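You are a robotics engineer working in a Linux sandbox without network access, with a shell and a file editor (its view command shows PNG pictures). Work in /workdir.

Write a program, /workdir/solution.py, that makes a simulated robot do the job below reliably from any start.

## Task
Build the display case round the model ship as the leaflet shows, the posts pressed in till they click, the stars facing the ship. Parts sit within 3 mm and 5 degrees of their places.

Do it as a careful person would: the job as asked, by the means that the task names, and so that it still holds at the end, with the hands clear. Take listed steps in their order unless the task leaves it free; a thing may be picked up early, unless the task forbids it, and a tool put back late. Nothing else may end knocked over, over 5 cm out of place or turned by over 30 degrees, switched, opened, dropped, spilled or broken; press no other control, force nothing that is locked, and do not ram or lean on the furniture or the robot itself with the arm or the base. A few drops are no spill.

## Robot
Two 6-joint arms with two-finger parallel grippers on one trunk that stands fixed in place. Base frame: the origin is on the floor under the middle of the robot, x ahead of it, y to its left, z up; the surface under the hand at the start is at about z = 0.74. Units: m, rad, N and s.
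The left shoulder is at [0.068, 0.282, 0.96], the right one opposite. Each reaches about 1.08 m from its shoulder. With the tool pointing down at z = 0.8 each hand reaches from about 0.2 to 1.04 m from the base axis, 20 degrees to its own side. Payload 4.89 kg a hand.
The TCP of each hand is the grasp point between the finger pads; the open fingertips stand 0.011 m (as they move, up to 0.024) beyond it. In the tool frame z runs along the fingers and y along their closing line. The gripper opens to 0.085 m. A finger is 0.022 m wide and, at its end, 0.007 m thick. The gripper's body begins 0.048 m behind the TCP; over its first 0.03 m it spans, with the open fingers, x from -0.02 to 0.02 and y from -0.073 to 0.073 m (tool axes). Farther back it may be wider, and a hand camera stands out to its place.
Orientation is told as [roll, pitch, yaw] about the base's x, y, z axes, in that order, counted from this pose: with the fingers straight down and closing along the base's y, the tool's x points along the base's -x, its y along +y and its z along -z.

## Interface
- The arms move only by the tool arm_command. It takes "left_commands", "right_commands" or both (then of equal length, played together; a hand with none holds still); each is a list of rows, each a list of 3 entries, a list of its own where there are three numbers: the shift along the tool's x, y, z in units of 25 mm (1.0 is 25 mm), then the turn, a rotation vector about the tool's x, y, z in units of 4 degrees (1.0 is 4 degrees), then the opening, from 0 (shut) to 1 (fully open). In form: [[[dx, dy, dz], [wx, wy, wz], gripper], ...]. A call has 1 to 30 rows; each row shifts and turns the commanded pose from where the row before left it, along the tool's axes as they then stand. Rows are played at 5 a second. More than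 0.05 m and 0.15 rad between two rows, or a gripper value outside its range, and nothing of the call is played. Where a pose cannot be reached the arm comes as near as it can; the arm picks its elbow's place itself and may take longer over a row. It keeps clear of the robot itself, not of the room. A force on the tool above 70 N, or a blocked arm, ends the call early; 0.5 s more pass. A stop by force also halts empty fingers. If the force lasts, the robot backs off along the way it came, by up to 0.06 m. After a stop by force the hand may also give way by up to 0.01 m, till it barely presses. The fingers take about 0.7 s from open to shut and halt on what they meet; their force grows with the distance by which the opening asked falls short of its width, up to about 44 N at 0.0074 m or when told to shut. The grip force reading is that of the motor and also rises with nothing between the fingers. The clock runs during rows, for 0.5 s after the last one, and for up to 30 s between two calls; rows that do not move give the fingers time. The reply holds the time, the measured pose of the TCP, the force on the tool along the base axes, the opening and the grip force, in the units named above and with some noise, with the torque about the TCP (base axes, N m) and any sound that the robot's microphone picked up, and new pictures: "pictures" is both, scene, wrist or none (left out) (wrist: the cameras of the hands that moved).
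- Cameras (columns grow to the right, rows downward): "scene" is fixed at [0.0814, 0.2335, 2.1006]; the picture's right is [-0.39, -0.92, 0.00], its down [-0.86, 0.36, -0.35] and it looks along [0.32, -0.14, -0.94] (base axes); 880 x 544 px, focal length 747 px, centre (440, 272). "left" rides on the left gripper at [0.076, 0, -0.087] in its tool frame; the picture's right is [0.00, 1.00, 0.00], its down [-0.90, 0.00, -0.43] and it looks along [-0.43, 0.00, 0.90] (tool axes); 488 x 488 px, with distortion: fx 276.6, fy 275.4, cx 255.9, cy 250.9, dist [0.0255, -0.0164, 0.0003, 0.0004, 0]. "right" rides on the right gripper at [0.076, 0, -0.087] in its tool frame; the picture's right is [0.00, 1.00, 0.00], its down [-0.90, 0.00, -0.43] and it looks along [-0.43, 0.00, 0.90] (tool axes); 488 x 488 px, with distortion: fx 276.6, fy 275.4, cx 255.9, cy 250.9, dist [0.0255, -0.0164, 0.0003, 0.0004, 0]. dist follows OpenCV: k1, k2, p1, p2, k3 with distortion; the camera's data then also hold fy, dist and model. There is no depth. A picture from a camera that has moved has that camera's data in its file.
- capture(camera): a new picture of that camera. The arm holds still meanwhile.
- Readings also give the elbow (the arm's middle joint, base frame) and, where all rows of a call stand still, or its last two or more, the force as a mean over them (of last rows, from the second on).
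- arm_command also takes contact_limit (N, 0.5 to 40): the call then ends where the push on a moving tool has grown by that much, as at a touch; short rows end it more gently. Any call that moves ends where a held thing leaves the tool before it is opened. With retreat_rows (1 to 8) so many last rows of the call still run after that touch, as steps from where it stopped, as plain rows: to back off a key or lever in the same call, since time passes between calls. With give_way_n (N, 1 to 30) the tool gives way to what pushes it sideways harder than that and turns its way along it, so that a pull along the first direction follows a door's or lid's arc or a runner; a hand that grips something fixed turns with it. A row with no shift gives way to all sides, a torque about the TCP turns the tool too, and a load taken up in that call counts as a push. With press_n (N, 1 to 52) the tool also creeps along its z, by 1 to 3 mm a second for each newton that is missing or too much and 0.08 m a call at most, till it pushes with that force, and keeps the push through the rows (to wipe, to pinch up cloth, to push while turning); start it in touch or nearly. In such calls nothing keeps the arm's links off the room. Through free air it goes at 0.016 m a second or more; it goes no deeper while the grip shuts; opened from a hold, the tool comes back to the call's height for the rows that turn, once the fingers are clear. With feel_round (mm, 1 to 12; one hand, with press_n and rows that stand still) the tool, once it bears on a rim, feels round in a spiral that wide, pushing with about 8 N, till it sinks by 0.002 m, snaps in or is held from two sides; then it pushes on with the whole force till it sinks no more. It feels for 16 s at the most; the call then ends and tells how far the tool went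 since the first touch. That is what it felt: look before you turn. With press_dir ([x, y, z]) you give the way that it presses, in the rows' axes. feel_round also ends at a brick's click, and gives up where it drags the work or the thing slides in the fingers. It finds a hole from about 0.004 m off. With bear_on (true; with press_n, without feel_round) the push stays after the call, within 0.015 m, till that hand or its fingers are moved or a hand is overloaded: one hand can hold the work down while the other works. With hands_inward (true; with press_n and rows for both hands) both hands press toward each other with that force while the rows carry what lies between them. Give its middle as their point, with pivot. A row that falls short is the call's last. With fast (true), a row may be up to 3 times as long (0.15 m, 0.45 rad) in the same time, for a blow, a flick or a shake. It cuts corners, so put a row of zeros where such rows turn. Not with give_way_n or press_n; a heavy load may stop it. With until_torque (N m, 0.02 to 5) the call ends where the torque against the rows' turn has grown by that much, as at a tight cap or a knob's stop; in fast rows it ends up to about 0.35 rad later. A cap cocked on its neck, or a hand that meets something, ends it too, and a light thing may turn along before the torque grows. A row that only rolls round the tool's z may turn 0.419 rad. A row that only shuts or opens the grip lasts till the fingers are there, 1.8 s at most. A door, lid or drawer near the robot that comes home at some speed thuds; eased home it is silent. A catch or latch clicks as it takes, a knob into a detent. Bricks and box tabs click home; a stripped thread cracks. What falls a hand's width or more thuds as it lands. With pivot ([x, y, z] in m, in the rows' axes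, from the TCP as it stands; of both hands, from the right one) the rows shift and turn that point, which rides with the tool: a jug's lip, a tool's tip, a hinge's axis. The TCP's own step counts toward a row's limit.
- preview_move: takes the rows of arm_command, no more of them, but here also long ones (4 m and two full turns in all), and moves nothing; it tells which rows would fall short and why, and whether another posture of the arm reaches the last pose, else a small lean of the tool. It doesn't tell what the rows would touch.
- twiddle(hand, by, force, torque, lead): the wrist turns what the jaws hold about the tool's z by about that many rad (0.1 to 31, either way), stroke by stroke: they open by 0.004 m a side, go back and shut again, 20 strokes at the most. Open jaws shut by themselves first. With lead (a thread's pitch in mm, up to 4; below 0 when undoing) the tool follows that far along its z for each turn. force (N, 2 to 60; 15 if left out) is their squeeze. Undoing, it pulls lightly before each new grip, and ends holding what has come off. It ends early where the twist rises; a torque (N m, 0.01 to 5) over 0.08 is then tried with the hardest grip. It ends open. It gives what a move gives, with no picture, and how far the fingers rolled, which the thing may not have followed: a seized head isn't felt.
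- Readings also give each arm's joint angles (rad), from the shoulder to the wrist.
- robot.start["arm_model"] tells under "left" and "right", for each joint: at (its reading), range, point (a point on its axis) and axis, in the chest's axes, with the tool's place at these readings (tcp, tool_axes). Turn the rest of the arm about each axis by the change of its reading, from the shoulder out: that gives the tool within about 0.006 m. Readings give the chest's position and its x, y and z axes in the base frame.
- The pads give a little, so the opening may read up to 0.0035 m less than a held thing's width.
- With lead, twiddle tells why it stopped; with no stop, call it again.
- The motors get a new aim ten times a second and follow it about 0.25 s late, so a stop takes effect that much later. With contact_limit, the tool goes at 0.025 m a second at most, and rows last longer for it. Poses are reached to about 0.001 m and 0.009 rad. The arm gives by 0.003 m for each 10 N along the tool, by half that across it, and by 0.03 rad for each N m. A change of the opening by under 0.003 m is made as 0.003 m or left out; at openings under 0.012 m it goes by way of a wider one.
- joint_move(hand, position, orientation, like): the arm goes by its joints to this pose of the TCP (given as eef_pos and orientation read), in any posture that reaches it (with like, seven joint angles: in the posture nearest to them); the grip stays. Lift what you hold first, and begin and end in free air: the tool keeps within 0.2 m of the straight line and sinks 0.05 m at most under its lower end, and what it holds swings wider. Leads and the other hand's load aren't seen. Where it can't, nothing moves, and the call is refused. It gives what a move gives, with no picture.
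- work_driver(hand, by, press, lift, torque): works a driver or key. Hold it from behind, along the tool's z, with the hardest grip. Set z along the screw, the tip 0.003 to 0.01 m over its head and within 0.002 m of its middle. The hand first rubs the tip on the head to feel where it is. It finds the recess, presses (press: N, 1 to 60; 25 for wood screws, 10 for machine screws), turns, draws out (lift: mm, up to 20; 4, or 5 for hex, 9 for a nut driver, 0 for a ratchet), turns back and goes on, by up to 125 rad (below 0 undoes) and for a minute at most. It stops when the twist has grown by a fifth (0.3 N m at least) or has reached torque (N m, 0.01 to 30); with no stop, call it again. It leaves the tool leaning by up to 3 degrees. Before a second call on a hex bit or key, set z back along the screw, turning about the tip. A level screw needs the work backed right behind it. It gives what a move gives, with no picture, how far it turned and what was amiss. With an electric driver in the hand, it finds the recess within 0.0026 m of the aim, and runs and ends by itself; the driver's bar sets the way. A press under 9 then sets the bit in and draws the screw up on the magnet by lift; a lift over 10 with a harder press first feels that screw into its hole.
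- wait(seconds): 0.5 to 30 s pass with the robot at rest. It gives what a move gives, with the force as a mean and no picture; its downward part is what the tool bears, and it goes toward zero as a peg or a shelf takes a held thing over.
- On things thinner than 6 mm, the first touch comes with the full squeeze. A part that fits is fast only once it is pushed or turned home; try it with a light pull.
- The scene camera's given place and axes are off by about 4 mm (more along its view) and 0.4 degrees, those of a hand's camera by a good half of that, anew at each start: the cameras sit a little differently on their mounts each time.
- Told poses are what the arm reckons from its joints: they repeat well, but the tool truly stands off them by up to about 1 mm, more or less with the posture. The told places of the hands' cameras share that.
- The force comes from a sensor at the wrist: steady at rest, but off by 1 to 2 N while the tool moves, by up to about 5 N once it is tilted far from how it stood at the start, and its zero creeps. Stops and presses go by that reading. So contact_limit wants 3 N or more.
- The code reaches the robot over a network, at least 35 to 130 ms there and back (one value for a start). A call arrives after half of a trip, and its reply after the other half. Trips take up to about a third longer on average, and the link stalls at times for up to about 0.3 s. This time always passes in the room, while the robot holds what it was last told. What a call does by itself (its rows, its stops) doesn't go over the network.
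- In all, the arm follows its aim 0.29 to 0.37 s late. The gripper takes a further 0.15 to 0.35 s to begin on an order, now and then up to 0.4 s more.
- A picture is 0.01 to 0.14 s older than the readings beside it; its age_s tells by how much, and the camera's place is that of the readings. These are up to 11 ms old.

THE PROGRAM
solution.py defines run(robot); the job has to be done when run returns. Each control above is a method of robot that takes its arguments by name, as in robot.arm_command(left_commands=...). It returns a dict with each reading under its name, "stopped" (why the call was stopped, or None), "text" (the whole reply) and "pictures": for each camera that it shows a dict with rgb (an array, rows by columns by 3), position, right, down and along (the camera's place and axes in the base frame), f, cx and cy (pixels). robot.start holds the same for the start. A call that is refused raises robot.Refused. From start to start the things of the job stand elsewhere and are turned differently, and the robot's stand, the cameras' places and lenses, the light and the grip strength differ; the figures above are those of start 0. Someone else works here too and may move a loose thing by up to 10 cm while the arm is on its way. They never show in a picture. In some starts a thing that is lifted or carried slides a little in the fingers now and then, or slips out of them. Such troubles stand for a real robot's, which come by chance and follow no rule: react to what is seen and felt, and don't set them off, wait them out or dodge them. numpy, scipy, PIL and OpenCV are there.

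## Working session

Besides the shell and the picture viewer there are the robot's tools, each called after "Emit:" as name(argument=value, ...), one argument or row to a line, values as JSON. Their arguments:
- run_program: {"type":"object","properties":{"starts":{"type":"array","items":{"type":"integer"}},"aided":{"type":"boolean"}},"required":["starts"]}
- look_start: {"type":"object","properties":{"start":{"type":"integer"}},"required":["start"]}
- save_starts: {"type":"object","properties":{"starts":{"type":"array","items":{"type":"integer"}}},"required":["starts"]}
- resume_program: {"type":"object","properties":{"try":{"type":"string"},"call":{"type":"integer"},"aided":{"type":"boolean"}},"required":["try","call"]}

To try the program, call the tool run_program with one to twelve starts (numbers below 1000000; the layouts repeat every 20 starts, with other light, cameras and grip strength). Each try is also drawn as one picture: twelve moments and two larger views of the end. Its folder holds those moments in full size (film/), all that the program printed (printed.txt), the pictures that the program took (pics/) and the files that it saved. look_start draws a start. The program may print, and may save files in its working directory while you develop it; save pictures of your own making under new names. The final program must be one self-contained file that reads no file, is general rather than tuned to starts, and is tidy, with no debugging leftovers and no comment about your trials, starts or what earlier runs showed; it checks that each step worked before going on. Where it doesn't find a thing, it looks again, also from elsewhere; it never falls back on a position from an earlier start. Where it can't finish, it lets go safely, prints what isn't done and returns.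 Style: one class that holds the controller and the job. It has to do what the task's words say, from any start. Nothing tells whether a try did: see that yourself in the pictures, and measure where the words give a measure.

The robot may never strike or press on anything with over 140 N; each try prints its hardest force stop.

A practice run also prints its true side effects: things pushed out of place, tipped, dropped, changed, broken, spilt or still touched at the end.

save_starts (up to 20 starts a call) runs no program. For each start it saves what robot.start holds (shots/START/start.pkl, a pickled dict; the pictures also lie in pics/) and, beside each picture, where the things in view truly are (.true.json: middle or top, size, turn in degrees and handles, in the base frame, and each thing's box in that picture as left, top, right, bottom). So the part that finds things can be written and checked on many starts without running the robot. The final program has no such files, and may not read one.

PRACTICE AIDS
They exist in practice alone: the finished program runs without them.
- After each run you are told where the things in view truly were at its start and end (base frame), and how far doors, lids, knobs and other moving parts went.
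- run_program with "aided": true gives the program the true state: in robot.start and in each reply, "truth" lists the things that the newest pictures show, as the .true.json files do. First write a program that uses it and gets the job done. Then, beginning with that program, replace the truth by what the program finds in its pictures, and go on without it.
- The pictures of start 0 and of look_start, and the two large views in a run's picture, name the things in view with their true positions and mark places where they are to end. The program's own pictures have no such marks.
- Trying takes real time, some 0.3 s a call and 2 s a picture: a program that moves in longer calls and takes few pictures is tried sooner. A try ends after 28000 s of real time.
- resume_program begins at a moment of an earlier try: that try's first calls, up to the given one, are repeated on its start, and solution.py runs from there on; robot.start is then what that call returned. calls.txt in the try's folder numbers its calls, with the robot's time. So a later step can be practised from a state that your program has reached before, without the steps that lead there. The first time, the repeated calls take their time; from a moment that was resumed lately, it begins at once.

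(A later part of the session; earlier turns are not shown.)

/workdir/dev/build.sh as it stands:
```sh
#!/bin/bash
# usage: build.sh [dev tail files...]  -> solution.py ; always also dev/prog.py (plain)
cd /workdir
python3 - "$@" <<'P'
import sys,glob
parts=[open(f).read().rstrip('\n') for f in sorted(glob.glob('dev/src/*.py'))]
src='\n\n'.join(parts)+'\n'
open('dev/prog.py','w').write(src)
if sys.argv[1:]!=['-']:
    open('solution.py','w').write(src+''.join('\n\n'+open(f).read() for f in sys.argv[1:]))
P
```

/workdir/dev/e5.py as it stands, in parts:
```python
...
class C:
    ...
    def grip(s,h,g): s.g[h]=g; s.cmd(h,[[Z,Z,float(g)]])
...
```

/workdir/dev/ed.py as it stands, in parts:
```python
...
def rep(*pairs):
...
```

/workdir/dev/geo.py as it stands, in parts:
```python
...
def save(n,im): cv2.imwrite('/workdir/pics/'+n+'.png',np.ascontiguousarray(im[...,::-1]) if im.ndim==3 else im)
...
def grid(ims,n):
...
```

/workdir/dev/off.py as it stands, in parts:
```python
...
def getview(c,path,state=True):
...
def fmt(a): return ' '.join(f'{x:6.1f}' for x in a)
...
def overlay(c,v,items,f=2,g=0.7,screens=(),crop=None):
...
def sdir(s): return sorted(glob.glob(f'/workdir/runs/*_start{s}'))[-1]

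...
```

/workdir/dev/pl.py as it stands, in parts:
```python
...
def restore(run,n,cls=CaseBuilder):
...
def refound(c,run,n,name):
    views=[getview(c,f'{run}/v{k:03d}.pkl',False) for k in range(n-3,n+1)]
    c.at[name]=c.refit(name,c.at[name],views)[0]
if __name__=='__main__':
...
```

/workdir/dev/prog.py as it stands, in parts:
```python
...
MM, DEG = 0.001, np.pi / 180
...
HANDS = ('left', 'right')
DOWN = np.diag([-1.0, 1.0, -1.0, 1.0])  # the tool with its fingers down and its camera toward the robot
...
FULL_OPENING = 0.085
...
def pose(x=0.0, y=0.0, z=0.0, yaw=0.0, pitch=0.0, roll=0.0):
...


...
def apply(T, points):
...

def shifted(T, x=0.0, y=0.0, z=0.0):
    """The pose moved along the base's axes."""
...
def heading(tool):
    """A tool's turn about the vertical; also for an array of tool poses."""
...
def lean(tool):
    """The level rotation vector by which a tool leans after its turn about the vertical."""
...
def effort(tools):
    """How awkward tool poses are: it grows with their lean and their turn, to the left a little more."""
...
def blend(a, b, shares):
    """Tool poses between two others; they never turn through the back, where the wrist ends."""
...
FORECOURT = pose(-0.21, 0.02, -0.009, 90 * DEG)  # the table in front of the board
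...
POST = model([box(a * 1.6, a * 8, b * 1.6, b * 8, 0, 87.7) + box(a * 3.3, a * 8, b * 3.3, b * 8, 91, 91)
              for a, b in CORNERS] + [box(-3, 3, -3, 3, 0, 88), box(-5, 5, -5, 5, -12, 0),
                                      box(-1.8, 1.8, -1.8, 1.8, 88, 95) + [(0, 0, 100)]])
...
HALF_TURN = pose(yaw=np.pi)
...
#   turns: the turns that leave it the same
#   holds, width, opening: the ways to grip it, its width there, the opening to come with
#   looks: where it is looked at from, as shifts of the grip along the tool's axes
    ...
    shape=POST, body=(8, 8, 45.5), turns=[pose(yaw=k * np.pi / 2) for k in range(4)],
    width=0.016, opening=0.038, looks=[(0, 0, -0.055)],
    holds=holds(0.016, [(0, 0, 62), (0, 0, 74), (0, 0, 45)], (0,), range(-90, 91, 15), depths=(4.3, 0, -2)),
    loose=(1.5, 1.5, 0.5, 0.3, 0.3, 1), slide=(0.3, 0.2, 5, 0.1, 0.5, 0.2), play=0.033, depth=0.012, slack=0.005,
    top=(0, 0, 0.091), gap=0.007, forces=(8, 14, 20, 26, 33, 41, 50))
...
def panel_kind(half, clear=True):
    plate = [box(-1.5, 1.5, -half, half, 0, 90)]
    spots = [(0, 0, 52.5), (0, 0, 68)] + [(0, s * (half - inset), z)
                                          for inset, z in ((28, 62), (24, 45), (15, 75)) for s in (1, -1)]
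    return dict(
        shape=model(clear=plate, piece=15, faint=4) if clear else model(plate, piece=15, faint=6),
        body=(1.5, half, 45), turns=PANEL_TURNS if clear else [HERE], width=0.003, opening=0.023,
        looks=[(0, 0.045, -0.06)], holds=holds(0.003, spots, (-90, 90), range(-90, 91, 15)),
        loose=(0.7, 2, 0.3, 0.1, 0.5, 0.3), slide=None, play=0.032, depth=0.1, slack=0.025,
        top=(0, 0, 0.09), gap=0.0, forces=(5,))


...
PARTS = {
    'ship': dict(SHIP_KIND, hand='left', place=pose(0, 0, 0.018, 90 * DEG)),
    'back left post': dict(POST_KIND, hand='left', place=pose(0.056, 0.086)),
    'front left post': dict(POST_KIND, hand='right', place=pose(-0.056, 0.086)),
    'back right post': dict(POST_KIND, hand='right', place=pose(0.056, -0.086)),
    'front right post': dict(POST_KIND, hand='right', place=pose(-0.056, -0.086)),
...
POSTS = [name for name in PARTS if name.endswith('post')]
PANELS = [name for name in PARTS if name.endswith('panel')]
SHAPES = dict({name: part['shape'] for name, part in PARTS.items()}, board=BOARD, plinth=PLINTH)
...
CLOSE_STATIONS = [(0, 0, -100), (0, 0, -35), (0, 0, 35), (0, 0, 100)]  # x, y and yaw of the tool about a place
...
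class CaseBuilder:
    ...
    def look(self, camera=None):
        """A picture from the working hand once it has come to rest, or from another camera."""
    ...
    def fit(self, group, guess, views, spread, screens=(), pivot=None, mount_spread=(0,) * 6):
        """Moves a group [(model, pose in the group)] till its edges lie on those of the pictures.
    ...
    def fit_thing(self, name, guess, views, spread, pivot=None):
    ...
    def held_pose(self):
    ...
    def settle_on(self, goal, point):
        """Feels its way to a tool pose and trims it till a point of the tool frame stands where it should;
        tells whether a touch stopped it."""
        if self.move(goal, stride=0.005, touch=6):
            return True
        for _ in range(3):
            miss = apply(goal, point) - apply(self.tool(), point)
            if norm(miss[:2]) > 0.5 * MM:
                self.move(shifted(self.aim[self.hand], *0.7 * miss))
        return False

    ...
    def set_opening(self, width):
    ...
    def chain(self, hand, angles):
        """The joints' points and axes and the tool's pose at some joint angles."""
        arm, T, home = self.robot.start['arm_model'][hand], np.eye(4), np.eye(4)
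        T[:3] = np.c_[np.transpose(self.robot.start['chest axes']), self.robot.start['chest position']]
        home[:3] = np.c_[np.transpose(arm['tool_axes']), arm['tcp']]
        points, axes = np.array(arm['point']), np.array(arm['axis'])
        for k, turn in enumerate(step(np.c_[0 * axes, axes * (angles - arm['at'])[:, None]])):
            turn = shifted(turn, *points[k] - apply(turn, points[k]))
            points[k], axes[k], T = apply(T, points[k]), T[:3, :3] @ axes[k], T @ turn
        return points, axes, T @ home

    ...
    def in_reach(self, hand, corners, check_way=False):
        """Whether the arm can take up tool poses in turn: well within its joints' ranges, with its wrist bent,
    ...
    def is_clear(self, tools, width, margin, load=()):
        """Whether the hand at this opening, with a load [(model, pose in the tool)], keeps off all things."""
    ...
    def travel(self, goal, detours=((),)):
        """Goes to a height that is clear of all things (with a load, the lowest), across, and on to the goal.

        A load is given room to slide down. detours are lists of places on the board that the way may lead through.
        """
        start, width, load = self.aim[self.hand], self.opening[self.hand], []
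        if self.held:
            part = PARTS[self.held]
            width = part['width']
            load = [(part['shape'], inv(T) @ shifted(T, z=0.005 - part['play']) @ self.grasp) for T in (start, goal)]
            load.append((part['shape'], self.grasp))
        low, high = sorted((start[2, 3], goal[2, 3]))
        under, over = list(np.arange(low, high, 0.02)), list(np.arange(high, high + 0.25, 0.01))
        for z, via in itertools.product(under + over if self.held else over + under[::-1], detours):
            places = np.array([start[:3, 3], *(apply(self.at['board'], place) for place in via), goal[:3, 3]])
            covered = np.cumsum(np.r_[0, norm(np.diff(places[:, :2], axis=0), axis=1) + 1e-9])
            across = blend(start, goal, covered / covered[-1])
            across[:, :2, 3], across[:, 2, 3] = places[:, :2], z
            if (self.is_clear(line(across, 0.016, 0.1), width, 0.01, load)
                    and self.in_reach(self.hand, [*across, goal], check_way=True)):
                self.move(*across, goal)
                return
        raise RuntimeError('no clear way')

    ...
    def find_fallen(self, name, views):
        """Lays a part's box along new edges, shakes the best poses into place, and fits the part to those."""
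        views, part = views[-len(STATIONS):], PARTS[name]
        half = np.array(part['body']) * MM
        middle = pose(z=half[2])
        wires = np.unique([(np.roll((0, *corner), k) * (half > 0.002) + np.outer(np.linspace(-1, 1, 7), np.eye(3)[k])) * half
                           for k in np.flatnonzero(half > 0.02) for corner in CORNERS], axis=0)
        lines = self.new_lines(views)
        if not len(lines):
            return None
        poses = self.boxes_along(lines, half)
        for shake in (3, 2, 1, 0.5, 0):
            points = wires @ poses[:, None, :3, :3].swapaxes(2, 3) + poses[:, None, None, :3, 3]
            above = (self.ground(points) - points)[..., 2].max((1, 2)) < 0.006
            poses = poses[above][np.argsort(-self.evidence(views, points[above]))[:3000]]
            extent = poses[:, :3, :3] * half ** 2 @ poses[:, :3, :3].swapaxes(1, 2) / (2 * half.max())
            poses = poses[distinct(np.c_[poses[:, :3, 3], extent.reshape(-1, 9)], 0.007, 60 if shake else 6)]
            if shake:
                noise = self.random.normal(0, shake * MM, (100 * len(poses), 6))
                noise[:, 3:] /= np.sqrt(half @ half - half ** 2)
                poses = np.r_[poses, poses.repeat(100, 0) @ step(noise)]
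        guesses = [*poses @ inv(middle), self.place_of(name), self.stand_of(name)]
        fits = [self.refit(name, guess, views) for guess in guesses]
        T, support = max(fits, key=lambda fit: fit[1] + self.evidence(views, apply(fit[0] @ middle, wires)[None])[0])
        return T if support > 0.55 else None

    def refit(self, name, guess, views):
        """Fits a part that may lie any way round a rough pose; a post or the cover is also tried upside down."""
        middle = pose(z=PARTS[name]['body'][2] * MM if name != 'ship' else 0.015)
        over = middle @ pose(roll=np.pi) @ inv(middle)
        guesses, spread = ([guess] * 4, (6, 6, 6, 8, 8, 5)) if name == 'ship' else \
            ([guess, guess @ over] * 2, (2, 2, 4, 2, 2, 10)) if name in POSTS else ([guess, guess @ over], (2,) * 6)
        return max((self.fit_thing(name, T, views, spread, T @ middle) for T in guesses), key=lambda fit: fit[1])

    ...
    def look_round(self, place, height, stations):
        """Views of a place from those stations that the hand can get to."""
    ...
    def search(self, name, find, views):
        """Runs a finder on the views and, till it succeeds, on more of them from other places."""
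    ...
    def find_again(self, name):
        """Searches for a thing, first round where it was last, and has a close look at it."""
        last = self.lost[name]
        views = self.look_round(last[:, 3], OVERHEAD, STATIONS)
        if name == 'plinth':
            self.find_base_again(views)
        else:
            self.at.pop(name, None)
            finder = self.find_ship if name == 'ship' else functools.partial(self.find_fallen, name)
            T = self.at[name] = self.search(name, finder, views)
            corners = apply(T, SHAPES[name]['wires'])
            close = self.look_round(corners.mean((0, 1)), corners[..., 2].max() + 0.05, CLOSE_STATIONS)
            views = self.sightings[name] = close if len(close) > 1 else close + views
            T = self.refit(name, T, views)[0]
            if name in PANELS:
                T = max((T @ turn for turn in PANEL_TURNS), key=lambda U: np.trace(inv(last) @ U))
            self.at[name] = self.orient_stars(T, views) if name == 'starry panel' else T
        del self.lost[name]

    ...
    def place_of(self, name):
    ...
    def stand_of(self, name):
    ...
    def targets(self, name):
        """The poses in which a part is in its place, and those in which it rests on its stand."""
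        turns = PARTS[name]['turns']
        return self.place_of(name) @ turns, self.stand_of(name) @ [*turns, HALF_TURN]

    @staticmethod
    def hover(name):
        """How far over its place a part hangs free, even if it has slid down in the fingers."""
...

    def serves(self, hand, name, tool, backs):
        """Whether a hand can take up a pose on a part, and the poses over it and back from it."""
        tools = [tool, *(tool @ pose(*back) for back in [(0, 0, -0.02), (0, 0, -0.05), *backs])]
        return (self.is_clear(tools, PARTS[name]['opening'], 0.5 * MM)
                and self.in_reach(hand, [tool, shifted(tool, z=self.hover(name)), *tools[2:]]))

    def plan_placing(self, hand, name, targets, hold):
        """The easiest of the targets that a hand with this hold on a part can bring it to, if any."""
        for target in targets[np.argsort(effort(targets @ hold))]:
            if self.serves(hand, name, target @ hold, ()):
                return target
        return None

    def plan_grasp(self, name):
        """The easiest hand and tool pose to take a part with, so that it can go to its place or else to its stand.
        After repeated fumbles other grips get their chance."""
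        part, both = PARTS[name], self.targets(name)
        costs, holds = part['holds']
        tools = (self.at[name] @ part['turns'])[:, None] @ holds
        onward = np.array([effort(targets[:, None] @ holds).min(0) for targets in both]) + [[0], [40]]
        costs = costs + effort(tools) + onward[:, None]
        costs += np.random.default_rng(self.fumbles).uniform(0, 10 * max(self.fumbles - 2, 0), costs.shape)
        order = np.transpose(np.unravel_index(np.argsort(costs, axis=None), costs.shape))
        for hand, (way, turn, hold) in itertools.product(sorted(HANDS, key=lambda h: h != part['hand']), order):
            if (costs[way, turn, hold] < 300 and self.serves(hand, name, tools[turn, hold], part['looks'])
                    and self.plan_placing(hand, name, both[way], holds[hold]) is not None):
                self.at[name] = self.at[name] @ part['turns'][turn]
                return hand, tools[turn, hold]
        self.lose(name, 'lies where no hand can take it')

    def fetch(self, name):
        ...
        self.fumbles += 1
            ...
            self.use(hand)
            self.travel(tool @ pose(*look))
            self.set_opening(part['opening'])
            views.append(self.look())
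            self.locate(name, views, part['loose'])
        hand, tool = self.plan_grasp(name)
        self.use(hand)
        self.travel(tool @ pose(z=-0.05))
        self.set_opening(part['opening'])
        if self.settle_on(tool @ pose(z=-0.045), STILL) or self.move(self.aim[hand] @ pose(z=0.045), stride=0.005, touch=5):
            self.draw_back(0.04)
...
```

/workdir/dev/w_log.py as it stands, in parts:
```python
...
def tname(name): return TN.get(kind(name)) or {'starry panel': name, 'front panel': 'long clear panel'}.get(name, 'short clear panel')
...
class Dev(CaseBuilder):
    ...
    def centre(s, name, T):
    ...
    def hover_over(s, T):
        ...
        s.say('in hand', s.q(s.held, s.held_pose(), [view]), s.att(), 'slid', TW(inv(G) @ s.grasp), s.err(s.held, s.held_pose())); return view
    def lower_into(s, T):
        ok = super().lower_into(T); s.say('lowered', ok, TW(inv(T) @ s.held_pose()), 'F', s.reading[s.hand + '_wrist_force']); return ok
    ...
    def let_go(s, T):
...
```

```bash
cd /workdir/dev; cat ed.py; cat f4.py; for s in 140 142 143 146 149 154; do echo "--- $s"; grep -E "!!|DROP|FOUND|LOST" ../runs/016_start$s/log.txt | cut -c1-200 | awk '!/LOST/ || n++<0' | head -14; done
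```

```text
import glob
def rep(*pairs):
    files={f:open(f).read() for f in sorted(glob.glob('/workdir/dev/src/*.py'))}
    for a,b in zip(pairs[::2],pairs[1::2]):
        hits=[f for f,s in files.items() for _ in range(s.count(a))]
        assert len(hits)==1,(len(hits),a)
        files[hits[0]]=files[hits[0]].replace(a,b)
    for f,s in files.items(): open(f,'w').write(s)
from off import *
import time, sys
def centre(name,T): sh=SHAPES[name]; return apply(T,(sh['low']+sh['high'])/2)
TN={'ship':'model ship','post':'corner post','cover':'clear cover'}
def tname(name): return TN.get(name.split()[-1]) or {'starry panel': name, 'front panel': 'long clear panel'}.get(name, 'short clear panel')
def cases(pat):
    for r in sorted(glob.glob(f'/workdir/runs/{pat}')):
        ds=sorted((load(p) for p in glob.glob(r+'/drop_*.pkl')),key=lambda d:d['views'][0])
        yield r,int(r.rsplit('start',1)[1]),ds
def stands(c): c.stand=dict(zip(['ship',*POSTS,'cover',*PANELS],[FORECOURT,*HOLDERS,RAILS,*[RACKS[j] for j in (3,1,0,2)]]))
if __name__=='__main__':
    res={}
    for r,s,ds in cases(sys.argv[1]):
        c=builder(s); found={}
        for d in ds:
            name=d['name']; views=[getview(c,f"{r}/v{n:03d}.pkl") for n in d['views'][:-1]]; c.at=dict(d['at'],**found); c.held=None; stands(c)
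            if name in PANELS: c.stand[name]=inv(c.at['board'])@d['origin']
            t0=time.time(); T=c.refit(name,c.find_ship(views),views)[0] if name=='ship' else c.find_fallen(name,views)
            if T is None: print(s,name,'NONE',flush=True); continue
            err=min(norm(centre(name,T)-[0,0,0.0025]-t['centre']) for t in d['truth'] if t['name']==tname(name))/MM
            print(s,f'{name:17s}',len(views),f'{time.time()-t0:4.1f}s q {c.support([(SHAPES[name],HERE)],T,views,c.screens(name)):.2f} err {err:.0f}','  <<<<'*int(err>5),flush=True)
            found[name]=T; res[s,name]=T
    pickle.dump(res,open(f'found_{sys.argv[1][:3]}.pkl','wb'))
--- 140
 108.2 c49 v17 DROP ship share 0.62 at [-73.3 6.9 72.0]
 108.2 c49 v17 !! the ship was dropped (forced)
 159.3 c72 v27 FOUND ship q 0.88 4 views, on board [-86.8 7.8 15.2 -17.5 -17.3 89.2] err [1.0 -0.3 -0.9] yaw 0.5 tilt 22.2/22
 227.2 c105 v32 DROP back left post share 0.24 at [-98.5 -164.5 125.0]
 227.2 c105 v32 !! the back left post was dropped (forced)
 283.7 c128 v42 FOUND back left post q 0.90 4 views, on board [-98.2 -134.9 8.2 -66.0 -71.1 -64.1] err [-0.1 0.0 -0.4] yaw -5.4 tilt 90.2/90
 283.7 c128 v42 !! the back left post lies where no hand can take it
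 343.2 c150 v52 FOUND back left post q 0.90 4 views, on board [-98.2 -134.6 8.2 4.4 -124.2 -123.5] err [-0.1 0.3 -0.4] yaw -15.4 tilt 90.3/90
 343.2 c150 v52 !! the back left post lies where no hand can take it
 401.0 c172 v62 FOUND back left post q 0.87 4 views, on board [-98.1 -134.9 8.4 5.1 -124.1 -123.9] err [-0.1 0.1 -0.0] yaw -15.3 tilt 90.0/90
 401.0 c172 v62 !! the back left post lies where no hand can take it
 460.5 c194 v72 FOUND back left post q 0.86 4 views, on board [-97.5 -134.8 8.2 9.3 -126.0 -125.7] err [0.6 0.2 -0.4] yaw -15.4 tilt 90.3/90
 460.5 c194 v72 !! the back left post lies where no hand can take it
 519.7 c216 v82 FOUND back left post q 0.87 4 views, on board [-98.1 -134.9 8.3 -65.9 -71.0 -64.1] err [-0.1 0.1 -0.2] yaw -11.1 tilt 90.1/90
--- 142
 140.4 c72 v20 DROP back left post share 0.94 at [50.8 85.9 100.0]
 140.4 c72 v20 !! the back left post was dropped (forced)
 194.4 c95 v30 FOUND back left post q 0.80 4 views, on board [98.2 64.9 32.6 -120.7 19.5 121.5] err [-1.1 -1.7 0.1] yaw 1.9 tilt 90.1/90
 229.4 c111 v32 !! the back left post did not go in
 287.3 c143 v35 DROP front left post share 0.53 at [-81.0 -86.4 75.0]
 287.3 c143 v35 !! the front left post was dropped (forced)
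 340.9 c166 v45 FOUND front left post q 0.84 4 views, on board [-138.5 -75.9 9.1 -66.0 39.4 -79.0] err [1.1 -1.3 -0.1] yaw 7.8 tilt 69.8/70
 371.4 c182 v47 !! the front left post did not go in
 460.4 c235 v53 DROP front right post share 0.68 at [-73.7 -182.0 75.0]
 460.4 c235 v53 !! the front right post was dropped (forced)
 513.7 c258 v63 FOUND front right post q 0.77 4 views, on board [-58.9 -174.8 7.8 -42.2 -85.3 -56.1] err [0.9 0.2 -0.7] yaw -0.3 tilt 90.1/90
 513.7 c258 v63 !! the front right post lies where no hand can take it
 570.1 c280 v73 FOUND front right post q 0.79 4 views, on board [-59.2 -174.6 8.3 -85.7 -28.8 13.9] err [0.7 0.5 -0.3] yaw 0.2 tilt 90.2/90
 570.1 c280 v73 !! the front right post lies where no hand can take it
--- 143
 138.4 c66 v20 DROP back left post share 0.94 at [50.9 86.0 100.0]
 138.4 c66 v20 !! the back left post was dropped (forced)
 191.3 c89 v30 FOUND back left post q 0.61 4 views, on board [97.8 99.0 7.5 65.5 -81.0 93.4] err [3.5 0.1 0.7] yaw 1.1 tilt 88.7/90
 191.3 c89 v30 !! the back left post lies where no hand can take it
 246.7 c111 v40 FOUND back left post q 0.77 4 views, on board [94.7 98.3 7.9 -9.6 121.1 -120.5] err [0.8 -0.6 -0.0] yaw 4.7 tilt 90.1/90
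 328.6 c154 v44 DROP front left post share 0.33 at [-89.7 -156.0 75.0]
 328.6 c154 v44 !! the front left post was dropped (forced)
 381.8 c177 v54 FOUND front left post q 0.49 4 views, on board [-100.7 -146.4 5.1 -68.6 65.8 62.7] err [-6.4 1.3 -9.1] yaw 10.5 tilt 88.8/98
 381.8 c177 v54 !! the front left post lies where no hand can take it
 437.8 c199 v64 FOUND front left post q 0.48 4 views, on board [-95.4 -58.5 5.4 74.4 64.3 -68.2] err [-6.7 1.4 -10.1] yaw 5.8 tilt 90.5/98
 449.4 c203 v65 !! the front left post is not where it was
 507.1 c226 v75 FOUND front left post q 0.47 4 views, on board [-100.8 -145.9 5.3 -1.1 122.6 123.6] err [-6.4 1.8 -9.4] yaw -0.8 tilt 89.4/98
 507.1 c226 v75 !! the front left post lies where no hand can take it
 563.7 c248 v85 FOUND front left post q 0.46 4 views, on board [-100.7 -143.5 5.1 -1.9 121.9 123.4] err [-6.3 4.2 -9.3] yaw -0.9 tilt 89.1/98
--- 146
 146.3 c73 v20 DROP back left post share 0.74 at [17.7 30.2 125.0]
 146.3 c73 v20 !! the back left post was dropped (forced)
 201.6 c96 v30 FOUND back left post q 0.91 4 views, on board [72.2 58.3 27.6 70.6 93.6 78.5] err [0.1 -0.7 -1.3] yaw 19.2 tilt 103.1/103
 201.6 c96 v30 !! the back left post lies where no hand can take it
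 260.1 c118 v40 FOUND back left post q 0.90 4 views, on board [72.3 58.5 27.5 70.7 93.5 78.6] err [0.1 -0.5 -1.4] yaw 19.2 tilt 103.2/103
 260.1 c118 v40 !! the back left post lies where no hand can take it
 318.0 c140 v50 FOUND back left post q 0.89 4 views, on board [72.3 58.4 27.4 -14.2 102.8 18.2] err [0.1 -0.6 -1.5] yaw -0.4 tilt 103.2/103
 318.0 c140 v50 !! the back left post lies where no hand can take it
 376.3 c162 v60 FOUND back left post q 0.91 4 views, on board [72.2 58.3 27.6 -128.9 -18.2 -100.6] err [-0.0 -0.7 -1.4] yaw 1.4 tilt 103.3/103
 376.3 c162 v60 !! the back left post lies where no hand can take it
 434.3 c184 v70 FOUND back left post q 0.89 4 views, on board [72.3 58.4 27.4 -128.7 -17.9 -100.5] err [0.1 -0.6 -1.5] yaw 0.3 tilt 103.2/103
 434.3 c184 v70 !! the back left post lies where no hand can take it
 493.1 c206 v80 FOUND back left post q 0.78 4 views, on board [154.8 89.5 6.7 -46.4 -73.5 87.6] err [2.5 0.4 -2.0] yaw 19.2 tilt 76.7/103
 548.7 c232 v82 !! the back left post was felt 14 mm off its height
--- 149
 106.7 c49 v17 DROP ship share 0.98 at [-5.2 0.4 72.0]
 106.7 c49 v17 !! the ship was dropped (forced)
 156.0 c72 v27 FOUND ship q 0.34 4 views, on board [-9.7 23.2 34.8 -10.7 6.9 97.6] err [1.1 -4.0 -9.5] yaw 0.8 tilt 11.2/27
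 224.2 c107 v32 DROP back left post share 0.32 at [-83.7 -136.0 125.0]
 224.2 c107 v32 !! the back left post was dropped (forced)
 277.9 c130 v42 FOUND back left post q 0.79 4 views, on board [-121.7 -102.2 10.7 -77.6 2.9 -54.5] err [1.5 -1.0 0.7] yaw -2.1 tilt 74.1/74
 307.8 c144 v44 !! the back left post did not go in
 386.4 c179 v47 DROP front left post share 0.82 at [-65.9 52.0 75.0]
 386.4 c179 v47 !! the front left post was dropped (forced)
 434.3 c198 v55 FOUND front left post q 0.74 2 views, on board [-74.5 164.4 9.6 40.9 -86.0 56.2] err [3.1 1.9 1.1] yaw 0.5 tilt 90.2/90
 452.6 c208 v56 !! the front left post slipped out of the fingers
 512.4 c231 v66 FOUND front left post q 0.84 4 views, on board [-127.9 36.3 8.3 -88.7 21.3 -28.6] err [0.7 -0.1 0.3] yaw 0.3 tilt 90.0/90
 512.4 c231 v66 !! the front left post lies where no hand can take it
 568.7 c253 v76 FOUND front left post q 0.81 4 views, on board [-127.9 36.2 7.8 -90.5 -55.4 -95.3] err [0.6 -0.2 0.1] yaw 4.8 tilt 89.6/90
--- 154
 106.1 c48 v17 DROP ship share 0.73 at [-39.2 3.3 72.0]
 106.1 c48 v17 !! the ship was dropped (forced)
 156.4 c71 v27 FOUND ship q 0.90 4 views, on board [-53.9 2.9 23.9 -0.1 0.2 89.6] err [-0.1 -0.2 -1.4] yaw -0.5 tilt 0.2/0
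 222.5 c104 v32 DROP back left post share 0.51 at [-33.2 -53.4 125.0]
 222.5 c104 v32 !! the back left post was dropped (forced)
 270.9 c123 v40 FOUND back left post q 0.90 2 views, on board [-50.2 -81.7 32.5 1.1 -119.4 -118.2] err [-1.3 0.8 -0.1] yaw -0.1 tilt 90.0/90
 270.9 c123 v40 !! the back left post lies where no hand can take it
 325.9 c145 v50 FOUND back left post q 0.90 4 views, on board [-48.7 -81.7 31.8 13.9 -124.2 -124.5] err [0.3 0.8 -1.0] yaw -0.2 tilt 90.2/90
 325.9 c145 v50 !! the back left post lies where no hand can take it
 376.3 c163 v58 FOUND back left post q 0.85 2 views, on board [-50.1 -82.1 32.5 0.6 -119.3 -117.8] err [-1.2 0.5 -0.3] yaw -0.1 tilt 90.0/90
 376.3 c163 v58 !! the back left post lies where no hand can take it
 424.7 c181 v66 FOUND back left post q 0.86 2 views, on board [-50.0 -81.9 32.6 -72.3 71.1 81.6] err [-1.0 0.6 0.0] yaw -0.8 tilt 89.9/90
 424.7 c181 v66 !! the back left post lies where no hand can take it
 473.0 c199 v74 FOUND back left post q 0.84 2 views, on board [-50.2 -82.2 32.9 -90.4 -0.7 13.3] err [-1.2 0.3 0.1] yaw -0.2 tilt 90.1/90
```

```bash
cd /workdir/dev; cp -r src src_v2; cat > e1.py <<'E'
from ed import rep
rep(
# chain with level
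"""        T[:3] = np.c_[np.transpose(self.robot.start['chest axes']), self.robot.start['chest position']]
""","""        T[:3] = np.c_[np.transpose(self.robot.start['chest axes']), self.robot.start['chest position']]
        T[2, 3] += self.level[hand]
""",
# drift
"""        start, width, load = self.aim[self.hand], self.opening[self.hand], []
""","""        start = self.aim[self.hand] = blend(self.aim[self.hand], self.tool(), 0.5)  # keeps the aim from drifting
        width, load = self.opening[self.hand], []
""",
"if norm(miss[:2]) > 0.5 * MM:","if norm(miss * [1, 1, 0.5]) > 0.5 * MM:",
# kinds
"""    width=0.016, opening=0.038, looks=[(0, 0, -0.055)],
    holds=holds(0.016, [(0, 0, 62), (0, 0, 74), (0, 0, 45)], (0,), range(-90, 91, 15), depths=(4.3, 0, -2)),
""","""    width=0.016, opening=0.026, looks=[(0, 0, -0.055)],
    holds=holds(0.016, [(0, 0, z) for z in (62, 74, 45, 84, 28, 10)], (0,), range(-180, 180, 15), depths=(4.3, 0, -2)),
    rests=[pose(z=0.008, yaw=yaw * DEG, pitch=np.pi / 2) @ pose(z=-0.045) for yaw in range(0, 360, 45)],
""",
"width=0.003, opening=0.023,","width=0.003, opening=0.016,",
"play=0.032, depth=0.1, slack=0.025,","play=0.032, depth=0.093, slack=0.04,",
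"""#   holds, width, opening:""","""#   rests: poses in which it can lie on the table and be taken up again
#   holds, width, opening:""",
"""        \"\"\"The poses in which a part is in its place, and those in which it rests on its stand.\"\"\"
        turns = PARTS[name]['turns']
        return self.place_of(name) @ turns, self.stand_of(name) @ [*turns, HALF_TURN]
""","""        \"\"\"The poses in which a part is in its place, those in which it is on its stand, and any on the table.\"\"\"
        turns, rests = PARTS[name]['turns'], PARTS[name].get('rests', ())
        targets = [self.place_of(name) @ turns, self.stand_of(name) @ [*turns, HALF_TURN]]
        return targets + [self.at['board'] @ FORECOURT @ rest @ turns for rest in rests]
""",
"""                and self.in_reach(hand, [tool, shifted(tool, z=self.hover(name)), *tools[2:]]))
""","""                and self.in_reach(hand, [shifted(tool, z=self.hover(name) + spare), tool, shifted(tools[-1], z=spare)]))
""",
"def serves(self, hand, name, tool, backs):","def serves(self, hand, name, tool, backs, spare):",
"""Whether a hand can take up a pose on a part, and the poses over it and back from it.""",
"""Whether a hand can take up a pose on a part, and the poses over it and back from it, with height to spare.""",
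"def plan_placing(self, hand, name, targets, hold):","def plan_placing(self, hand, name, targets, hold, spare=0.0):",
"if self.serves(hand, name, target @ hold, ()):","if effort(target @ hold) < 150 and self.serves(hand, name, target @ hold, (), spare):",
"""so that it can go to its place or else to its stand.
        After repeated fumbles other grips get their chance.\"\"\"
        part, both = PARTS[name], self.targets(name)
""","""so that it can go to its place or else be set down
        for a better grip. After repeated fumbles other grips get their chance.\"\"\"
        part, ways = PARTS[name], self.targets(name)
""",
"""        onward = np.array([effort(targets[:, None] @ holds).min(0) for targets in both]) + [[0], [40]]
        costs = costs + effort(tools) + onward[:, None]
""","""        onward = [effort(targets[:, None] @ holds).min(0) + (0, 40, 150)[min(k, 2)] for k, targets in enumerate(ways)]
        costs = np.add.outer([30.0 * (hand != part['hand']) for hand in HANDS], costs + effort(tools) + np.array(onward)[:, None])
""",
"""        order = np.transpose(np.unravel_index(np.argsort(costs, axis=None), costs.shape))
        for hand, (way, turn, hold) in itertools.product(sorted(HANDS, key=lambda h: h != part['hand']), order):
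            if (costs[way, turn, hold] < 300 and self.serves(hand, name, tools[turn, hold], part['looks'])
                    and self.plan_placing(hand, name, both[way], holds[hold]) is not None):
                self.at[name] = self.at[name] @ part['turns'][turn]
                return hand, tools[turn, hold]
""","""        can_take = functools.cache(lambda side, k: self.serves(HANDS[side], name, tools[k], part['looks'], 0.03))
        for side, way, turn, hold in np.argwhere(costs < 300)[np.argsort(costs[costs < 300])]:
            if (can_take(side, (turn, hold))
                    and self.plan_placing(HANDS[side], name, ways[way], holds[hold], 0.004) is not None):
                self.at[name] = self.at[name] @ part['turns'][turn]
                return HANDS[side], tools[turn, hold]
""",
"""            self.travel(tool @ pose(*look))
            self.set_opening(part['opening'])
""","""            self.set_opening(part['opening'])
            self.travel(tool @ pose(*look))
""",
"""        self.travel(tool @ pose(z=-0.05))
        self.set_opening(part['opening'])
""","""        self.set_opening(part['opening'])
        self.travel(tool @ pose(z=-0.05))
""",
# refit
"""        guesses, spread = ([guess] * 4, (6, 6, 6, 8, 8, 5)) if name == 'ship' else \\
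            ([guess, guess @ over] * 2, (2, 2, 4, 2, 2, 10)) if name in POSTS else ([guess, guess @ over], (2,) * 6)
        return max((self.fit_thing(name, T, views, spread, T @ middle) for T in guesses), key=lambda fit: fit[1])
""","""        spread = (6, 6, 6, 8, 8, 5) if name == 'ship' else (2, 2, 4, 2, 2, 10) if name in POSTS else (2,) * 6
        best = guess, 0.0
        for k in range(rounds):
            T = best[0] @ over if k % 2 and name != 'ship' else best[0]
            best = max(best, self.fit_thing(name, T, views, spread, T @ middle), key=lambda fit: fit[1])
        return best
""",
"def refit(self, name, guess, views):","def refit(self, name, guess, views, rounds):",
"a post or the cover is also tried upside down.","all but the ship are also tried upside down.",
"fits = [self.refit(name, guess, views) for guess in guesses]","fits = [self.refit(name, guess, views, 3) for guess in guesses]",
"T = self.refit(name, T, views)[0]","T = self.refit(name, T, views, 8)[0]",
)
E
python3 e1.py; ./build.sh -; python3 - <<'E'
import re
s=open('/workdir/dev/pl.py').read().replace("c.refit(name,c.at[name],views)[0]","c.refit(name,c.at[name],views,8)[0]")
open('/workdir/dev/pl.py','w').write(s)
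E
cat > t1.py <<'E'
from pl import *
for s,n,name in [(140,42,'back left post'),(141,45,'front left post'),(141,72,'front right post'),(142,63,'front right post'),(143,30,'back left post'),(146,30,'back left post'),(149,66,'front left post'),(154,50,'back left post')]:
    run=sdir(s); c,d=restore(run,n); t0=time.time(); refound(c,run,n,name); t1=time.time(); c.fumbles=1
    used=[]; pp=c.plan_placing
    def spy(*a):
        r=pp(*a); used.append(r); return r
    c.plan_placing=spy
    try:
        hand,tool=c.plan_grasp(name); hold=inv(c.at[name])@tool; T=used[-1]
        print(s,hand,'lean %.0f yaw %.0f'%(norm(lean(tool))/DEG,heading(tool)/DEG),'hold',fmt(hold[:3,3]/MM),'->',fmt((inv(c.at['board'])@T)[:3,3]/MM),'lean %.0f'%(norm(lean(T@hold))/DEG),'%.1f %.1fs'%(t1-t0,time.time()-t1))
    except RuntimeError as e: print(s,e,'%.1fs'%(time.time()-t1))
E
OMP_NUM_THREADS=1 python3 t1.py
```

```text
140 left lean 30 yaw -84 hold   20.2    0.0   73.7 ->   51.0   86.3   24.0 lean 60 0.9 0.1s
141 right lean 30 yaw 54 hold  -21.9    0.0   57.7 ->  -61.1   86.5   24.0 lean 60 0.9 0.1s
141 right lean 30 yaw -11 hold   20.2    0.0   95.7 ->  -63.8  -87.1   24.0 lean 60 0.8 0.1s
142 right lean 30 yaw -64 hold   20.2    0.0   95.7 ->  -60.3  -84.5   24.0 lean 60 0.9 0.1s
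143 left lean 30 yaw -80 hold  -20.2    0.0   73.7 ->   50.9   86.0   24.0 lean 60 1.0 0.1s
146 left lean 5 yaw 19 hold  -18.4   -0.0   40.1 -> -255.0   20.0   -1.0 lean 15 1.0 0.8s
149 right lean 30 yaw 57 hold  -20.2    0.0   21.7 ->  -61.6   86.7   24.0 lean 60 0.9 0.1s
154 right lean 30 yaw -81 hold   20.2    0.0   39.7 ->   51.0   86.1   24.0 lean 60 0.8 0.6s
```

```bash
cd /workdir/dev; cat > e2.py <<'E'
from ed import rep
rep(
"""                and self.in_reach(hand, [shifted(tool, z=self.hover(name) + spare), tool, shifted(tools[-1], z=spare)]))
""","""                and self.in_reach(hand, [tool, *(shifted(T, z=spare) for T in [shifted(tool, z=self.hover(name)), *tools[2:]])]))
""",
"""            tool = pose(x + dx, y + dy, height + 0.1 * bool(self.held), yaw * DEG) @ DOWN
            if self.is_clear([tool], FULL_OPENING, 0.01) and self.in_reach(self.hand, [tool]):
                self.travel(tool)
                views.append(self.look())
""","""            for higher in (0, 0.03, 0.06, 0.1):
                tool = pose(x + dx, y + dy, height + higher + 0.1 * bool(self.held), yaw * DEG) @ DOWN
                if self.is_clear([tool], FULL_OPENING, 0.01) and self.in_reach(self.hand, [shifted(tool, z=0.02), tool]):
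                    self.travel(tool)
                    views.append(self.look())
                    break
""",
"""    def lower_into(self, T):
        \"\"\"Lowers the held part into a pose by touch, feeling round if it missed before; tells whether it went in.\"\"\"
""","""    def lower_into(self, T, feel):
        \"\"\"Lowers the held part into a pose by touch; with feel it searches round where it is stopped.
        Returns how far over the pose it has ended.\"\"\"
""",
"if self.tries > 1 and self.held not in PANELS and","if feel and self.held not in PANELS and",
"return (self.held_pose() - T)[2, 3] < part['slack']","return (self.held_pose() - T)[2, 3]",
"""        \"\"\"Puts the held part on its stand or, where the hand can't get there, on the table in front of the board.\"\"\"
        name = self.held
        stand = self.plan_placing(self.hand, name, self.targets(name)[1], inv(self.grasp))
        if stand is None:
            corners = apply(self.held_pose(), SHAPES[name]['wires']).reshape(-1, 3)
            stand = shifted(self.held_pose(), *(self.at['board'] @ FORECOURT)[:3, 3] - corners[corners[:, 2].argmin()])
        self.hover_over(stand)
        self.lower_into(stand)
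        self.let_go(stand)
""","""        \"\"\"Puts the held part on its stand or else on the table in front of the board, if need be just as it is held.\"\"\"
        name = self.held
        stands = (self.plan_placing(self.hand, name, targets, inv(self.grasp)) for targets in self.targets(name)[1:])
        stand = next((T for T in stands if T is not None), None)
        if stand is None:
            corners = apply(self.held_pose(), SHAPES[name]['wires']).reshape(-1, 3)
            base = np.r_[corners[:, :2].mean(0), corners[:, 2].min()]
            stand = shifted(self.held_pose(), *(self.at['board'] @ FORECOURT)[:3, 3] - base)
        self.hover_over(stand)
        for aside in (0, 1, -1, 2, -2, 0):
            if self.lower_into(stand @ pose(aside * MM), feel=True) < min(PARTS[name]['slack'], 0.8 * RACK_HEIGHT * MM):
                break
        self.let_go(stand)
""",
"if not self.lower_into(place):","if self.lower_into(place, feel=self.tries > 1) > part['slack']:",
"RACKS = [pose(x * MM, 225 * MM)","RACK_HEIGHT = 23.5\nRACKS = [pose(x * MM, 225 * MM)",
"185, 265, 0, 23.5)","185, 265, 0, RACK_HEIGHT)",
)
E
python3 e2.py; ./build.sh -; sed -i 's/def lower_into(s, T):/def lower_into(s, T, feel):/; s/ok = super().lower_into(T); s.say(.lowered., ok,/ok = super().lower_into(T, feel); s.say("lowered", feel,/' w_log.py
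cat > t2.py <<'E'
from pl import *
import re,sys
from f4 import centre,tname
for run in sorted(glob.glob('/workdir/runs/'+sys.argv[1])):
    seen=set()
    for l in open(run+'/log.txt'):
        m=re.search(r' v(\d+) FOUND (.*) q (\S+) (\d+) views.*err \[(.*)\] yaw',l)
        if not m: continue
        n,name,q,k=int(m[1]),m[2],float(m[3]),int(m[4])
        if (name,q>0.65) in seen and q>0.65: continue
        seen.add((name,q>0.65))
        c,d=restore(run,n); views=[getview(c,f'{run}/v{j:03d}.pkl',False) for j in range(n-k+1,n+1)]
        G=c.at[name]; T,q2=c.refit(name,G,views,8)
        e=min(((centre(name,T)-[0,0,c.level[c.hand]]-t['centre'])/MM for t in d['truth'] if t['name']==tname(name)),key=norm)
        print(run[-3:],n,f'{name:17s} old q {q} err [{m[5]}]  new q {q2:.2f} err',fmt(e),'<<<'*int(norm(e)>3),flush=True)
E
OMP_NUM_THREADS=1 python3 t2.py '016_*'
```

```text
140 27 ship              old q 0.88 err [1.0 -0.3 -0.9]  new q 0.88 err    1.0   -0.3   -0.9 
140 42 back left post    old q 0.9 err [-0.1 0.0 -0.4]  new q 0.91 err   -0.3   -0.0   -0.3 
141 27 ship              old q 0.85 err [0.2 -0.2 -1.2]  new q 0.85 err    0.2   -0.2   -1.2 
141 45 front left post   old q 0.83 err [1.6 -1.1 -0.6]  new q 0.83 err    1.6   -1.1   -0.7 
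141 60 back right post   old q 0.83 err [0.3 -0.8 -0.8]  new q 0.83 err    0.3   -0.8   -0.8 
141 72 front right post  old q 0.74 err [-0.7 -0.9 -1.1]  new q 0.74 err   -0.6   -0.8   -1.1 
142 30 back left post    old q 0.8 err [-1.1 -1.7 0.1]  new q 0.80 err   -1.1   -1.7    0.0 
142 45 front left post   old q 0.84 err [1.1 -1.3 -0.1]  new q 0.85 err    1.1   -1.3   -0.1 
142 63 front right post  old q 0.77 err [0.9 0.2 -0.7]  new q 0.75 err    0.2    0.0   -0.7 
143 30 back left post    old q 0.61 err [3.5 0.1 0.7]  new q 0.79 err    0.3   -0.4    0.3 
143 40 back left post    old q 0.77 err [0.8 -0.6 -0.0]  new q 0.86 err   -0.2   -0.8    0.3 
143 54 front left post   old q 0.49 err [-6.4 1.3 -9.1]  new q 0.52 err   -6.7   -2.4   -8.9 <<<
143 64 front left post   old q 0.48 err [-6.7 1.4 -10.1]  new q 0.50 err   -7.0   -4.1   -8.9 <<<
143 75 front left post   old q 0.47 err [-6.4 1.8 -9.4]  new q 0.52 err   -6.7   -2.1   -9.2 <<<
143 85 front left post   old q 0.46 err [-6.3 4.2 -9.3]  new q 0.69 err    0.6    1.0   -5.2 <<<
143 95 front left post   old q 0.62 err [-5.9 3.1 -1.1]  new q 0.54 err   -9.7    0.7   -0.5 <<<
143 107 front left post   old q 0.93 err [0.5 0.5 -0.1]  new q 0.93 err    0.5    0.5   -0.1 
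146 30 back left post    old q 0.91 err [0.1 -0.7 -1.3]  new q 0.91 err    0.1   -0.7   -1.3 
147 27 ship              old q 0.88 err [0.4 0.6 -1.0]  new q 0.88 err    0.4    0.6   -1.0 
147 45 front left post   old q 0.81 err [0.1 -0.1 -0.5]  new q 0.81 err    0.3    0.1   -0.6 
147 59 back right post   old q 0.8 err [0.2 -1.0 1.0]  new q 0.80 err    0.2   -1.0    1.0 
147 73 front right post  old q 0.91 err [0.5 -0.2 -0.9]  new q 0.91 err    0.5   -0.2   -1.0 
149 27 ship              old q 0.34 err [1.1 -4.0 -9.5]  new q 0.81 err    0.5   -0.7   -0.5 
149 42 back left post    old q 0.79 err [1.5 -1.0 0.7]  new q 0.85 err    0.4   -0.1   -0.2 
149 55 front left post   old q 0.74 err [3.1 1.9 1.1]  new q 0.75 err    1.3   -0.4    0.7 
150 27 ship              old q 0.9 err [-0.3 -0.2 -1.5]  new q 0.90 err   -0.3   -0.2   -1.5 
150 45 front left post   old q 0.82 err [-0.2 0.4 0.3]  new q 0.83 err   -0.3    0.3    0.3 
150 60 back right post   old q 0.88 err [0.2 0.8 -0.2]  new q 0.88 err    0.2    0.8   -0.2 
150 94 front right post  old q 0.62 err [1.4 1.0 3.7]  new q 0.72 err    1.5    1.3   -0.6 
150 106 front right post  old q 0.86 err [1.0 -0.1 -0.0]  new q 0.87 err    1.0   -0.1   -0.0 
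153 27 ship              old q 0.89 err [0.7 0.8 -0.9]  new q 0.89 err    0.7    0.8   -0.9 
153 45 front left post   old q 0.88 err [0.1 0.2 -0.1]  new q 0.88 err    0.1    0.2   -0.1 
153 60 back right post   old q 0.9 err [0.2 0.5 0.5]  new q 0.89 err    0.2    0.4    0.4 
153 75 front right post  old q 0.81 err [0.1 0.3 -0.2]  new q 0.82 err    0.1    0.4   -0.2 
154 27 ship              old q 0.9 err [-0.1 -0.2 -1.4]  new q 0.90 err   -0.1   -0.2   -1.4 
154 40 back left post    old q 0.9 err [-1.3 0.8 -0.1]  new q 0.90 err   -1.3    0.8   -0.1 
```

```bash
cd /workdir/dev; cat > t3.py <<'E'
from pl import *
from f4 import centre,tname
run=sdir(143); name='front left post'
for n in (54,64,75,85,95):
    c,d=restore(run,n); views=[getview(c,f'{run}/v{j:03d}.pkl',False) for j in range(n-9,n+1)]
    err=lambda T:fmt(min(((centre(name,T)-[0,0,c.level[c.hand]]-t['centre'])/MM for t in d['truth'] if t['name']==tname(name)),key=norm))
    G=c.at.pop(name); t0=time.time(); T=c.find_fallen(name,views)
    print(n,'finder',T is not None and (err(T), round(c.refit(name,T,views[-4:],4)[1],2)),'%.1fs'%(time.time()-t0))
    middle=pose(z=.0455); over = middle @ pose(roll=np.pi) @ inv(middle)
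    for rep_ in range(3):
        best=G,0
        for k in range(8):
            T=best[0]@over if k%2 else best[0]
            best=max(best,c.fit_thing(name,T,views[-4:],np.array((2,2,4,2,2,10))*(2.5 if k%4==2 else 1),T@middle),key=lambda f:f[1])
        print('   wide',err(best[0]),round(best[1],2))
c,d=restore(run,54); ims=[overlay(c,getview(c,f'{run}/v{j:03d}.pkl',False),[(POST,c.at[name])],crop=(500,400)) for j in (45,49,51,52,53,54)]
save('a',grid(ims,3))
E
OMP_NUM_THREADS=1 python3 t3.py
```

```text
54 finder ('   0.5    0.6   -0.6', np.float64(0.92)) 7.9s
   wide    0.6    0.7   -5.4 0.69
   wide    0.4    0.4   -0.6 0.91
   wide    0.4    0.4   -0.6 0.91
64 finder ('   0.4    0.6   -0.5', np.float64(0.91)) 7.7s
   wide    0.4    0.5   -0.5 0.91
   wide    0.4    0.5   -0.5 0.91
   wide    0.4    0.5   -0.5 0.92
75 finder ('   0.5    0.4   -0.5', np.float64(0.92)) 7.9s
   wide    0.6    0.6   -0.5 0.92
   wide    0.0   -9.7    0.8 0.71
   wide    0.6    0.6   -0.5 0.92
85 finder ('   0.5    0.4   -0.6', np.float64(0.91)) 7.9s
   wide    0.5    0.4   -0.6 0.91
   wide    0.0   -8.2   -2.9 0.63
   wide    0.5    0.4   -0.6 0.91
95 finder ('   0.6    0.2   -0.9', np.float64(0.9)) 7.8s
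   wide    0.1    0.2   -0.6 0.88
   wide    0.1    0.2   -0.6 0.89
   wide    0.6    0.1   -0.9 0.91
```

```bash
cd /workdir/dev; cat > e3.py <<'E'
from ed import rep
rep(
"""            T = self.at[name] = self.search(name, finder, views)
            corners = apply(T, SHAPES[name]['wires'])
            close = self.look_round(corners.mean((0, 1)), corners[..., 2].max() + 0.05, CLOSE_STATIONS)
            views = self.sightings[name] = close if len(close) > 1 else close + views
            T = self.refit(name, T, views, 8)[0]
""","""            self.at[name] = self.search(name, finder, views)
            corners = apply(self.at[name], SHAPES[name]['wires'])
            close = self.look_round(corners.mean((0, 1)), corners[..., 2].max() + 0.05, CLOSE_STATIONS)
            guesses = self.at.pop(name), finder(views + close)
            views = self.sightings[name] = close if len(close) > 1 else close + views
            T = max((self.refit(name, T, views, 6) for T in guesses if T is not None), key=lambda fit: fit[1])[0]
""")
E
python3 e3.py; OMP_NUM_THREADS=1; ./build.sh -; (OMP_NUM_THREADS=1 python3 mock.py 0 > m0.txt 2>&1 & OMP_NUM_THREADS=1 python3 mock.py 1 > m1.txt 2>&1; wait); cat m0.txt m1.txt | cut -c1-200; cat mock.py
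```

```text
Traceback (most recent call last):
  File "/workdir/dev/mock.py", line 38, in <module>
    m,c=scene(k); t0=time.time(); o=c.at['ship']; e=''
        ~~~~~^^^
  File "/workdir/dev/mock.py", line 31, in scene
    c.use('right'); c.use('left'); c.stand=dict(zip(['ship',*POSTS,'cover',*PANELS],[FORECOURT,*HOLDERS,RAILS,*[RACKS[j] for j in (3,1,0,2)]]))
    ~~~~~^^^^^^^^^
  File "/workdir/dev/prog.py", line 664, in use
    self.travel(PARKED[self.hand])
    ~~~~~~~~~~~^^^^^^^^^^^^^^^^^^^
  File "/workdir/dev/prog.py", line 642, in travel
    start = self.aim[self.hand] = blend(self.aim[self.hand], self.tool(), 0.5)  # keeps the aim from drifting
                                  ~~~~~^^^^^^^^^^^^^^^^^^^^^^^^^^^^^^^^^^^^^^^
  File "/workdir/dev/prog.py", line 89, in blend
    return step(between[:, :6]) @ step(between[:, 6:]) @ DOWN
                ~~~~~~~^^^^^^^
IndexError: too many indices for array: array is 1-dimensional, but 2 were indexed
Traceback (most recent call last):
  File "/workdir/dev/mock.py", line 38, in <module>
    m,c=scene(k); t0=time.time(); o=c.at['ship']; e=''
        ~~~~~^^^
  File "/workdir/dev/mock.py", line 31, in scene
    c.use('right'); c.use('left'); c.stand=dict(zip(['ship',*POSTS,'cover',*PANELS],[FORECOURT,*HOLDERS,RAILS,*[RACKS[j] for j in (3,1,0,2)]]))
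    ~~~~~^^^^^^^^^
  File "/workdir/dev/prog.py", line 664, in use
    self.travel(PARKED[self.hand])
    ~~~~~~~~~~~^^^^^^^^^^^^^^^^^^^
  File "/workdir/dev/prog.py", line 642, in travel
    start = self.aim[self.hand] = blend(self.aim[self.hand], self.tool(), 0.5)  # keeps the aim from drifting
                                  ~~~~~^^^^^^^^^^^^^^^^^^^^^^^^^^^^^^^^^^^^^^^
  File "/workdir/dev/prog.py", line 89, in blend
    return step(between[:, :6]) @ step(between[:, 6:]) @ DOWN
                ~~~~~~~^^^^^^^
IndexError: too many indices for array: array is 1-dimensional, but 2 were indexed
# kinematic stand-in for planning tests
from off import *
class Mock:
    class Refused(Exception): pass
    def __init__(s,k):
        s.start=load(f'/workdir/shots/{k}/start.pkl'); s.r=dict(s.start); s.c=None; s.worst=0; s.rows=0; s.path=[]
    def arm_command(s,**kw):
        c=s.c; h='left' if 'left_commands' in kw else 'right'; T=c.tool(h); q=np.array(s.r[h+'_joint angles'],float); r=dict(s.r)
        for d,w,g in kw[h+'_commands']:
            assert norm(d)*0.025<0.05 and norm(w)*4*DEG<0.15
            T=T@step(np.r_[np.array(d)*0.025,np.array(w)*4*DEG]); s.rows+=1
            for _ in range(10):
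                P,A,t=c.chain(h,q); m=np.r_[(T-t)[:3,3],twist_of(T@inv(t))[3:]]
                if norm(m)<1e-4: break
                J=np.r_[np.cross(A,t[:3,3]-P).T,A.T]; q+=np.clip(J.T@np.linalg.solve(J@J.T+1e-4*np.eye(6),m),-.3,.3)
            s.worst=max(s.worst,norm(m)); s.path.append(T[:3,3])
        r[h+'_eef_pos']=T[:3,3]; r[h+'_orientation']=Rotation.from_matrix((T@DOWN)[:3,:3]).as_euler('xyz'); r[h+'_joint angles']=q
        r[h+'_grip_width']=max(g*0.085,s.width) ; r['stopped']=None; r['heard']=['snap'] if 'press_n' in kw else None; s.r=r; return r
class Blind(CaseBuilder):
    notes=()
    def look(s,camera=None): return None
    def locate(s,name,views,loose): s.robot.width=PARTS[name]['width']
    def follow_plinth(s,v,n): pass
    def orient_stars(s,T,v): return T
    def fit_thing(s,name,guess,*a): return guess,0
    def lower_into(s,T): s.move(s.holding_at(T,0)); s.notes+=(f"put {s.hand[0]} {np.round(lean(s.tool())[:2]/DEG).astype(int)} {heading(s.tool())/DEG:.0f}",); return True
    def fetch(s,name): super().fetch(name); s.notes+=(f"take {s.hand[0]} {np.round(lean(s.tool())[:2]/DEG).astype(int)} {heading(s.tool())/DEG:.0f}",)
    def press(s,*a,**k): s.clicked=True
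def scene(k,ship=None):
    m=Mock(k); m.width=0; c=Blind(m); m.c=c; v=load(sdir(20+k)+'/v003.pkl'); P=tr(v,'black plinth')[0]['centre']; B=pose(P[0]+.005,0,.749)
    c.use('right'); c.use('left'); c.stand=dict(zip(['ship',*POSTS,'cover',*PANELS],[FORECOURT,*HOLDERS,RAILS,*[RACKS[j] for j in (3,1,0,2)]]))
    c.at.update(board=B,plinth=pose(P[0],0,.773)); c.at.update({n:c.stand_of(n) for n in PARTS})
    t=tr(v,'model ship')[0]; c.at['ship']=pose(*t['centre'],np.radians(t['yaw']+180))@pose(0.0085,0,-0.015) if ship is None else ship
    return m,c
if __name__=='__main__':
  import time
  for k in range(int(sys.argv[1]),20,2):
    m,c=scene(k); t0=time.time(); o=c.at['ship']; e=''
    try:
        for n in (PARTS if k<3 else ['ship']): c.install_next()
    except RuntimeError as x: e=str(x)
    print(k,np.round(o[:2,3],3),c.notes,e,len(c.done),'rows',m.rows,'ik %.4f'%m.worst,'%.1fs'%(time.time()-t0),flush=True)
```

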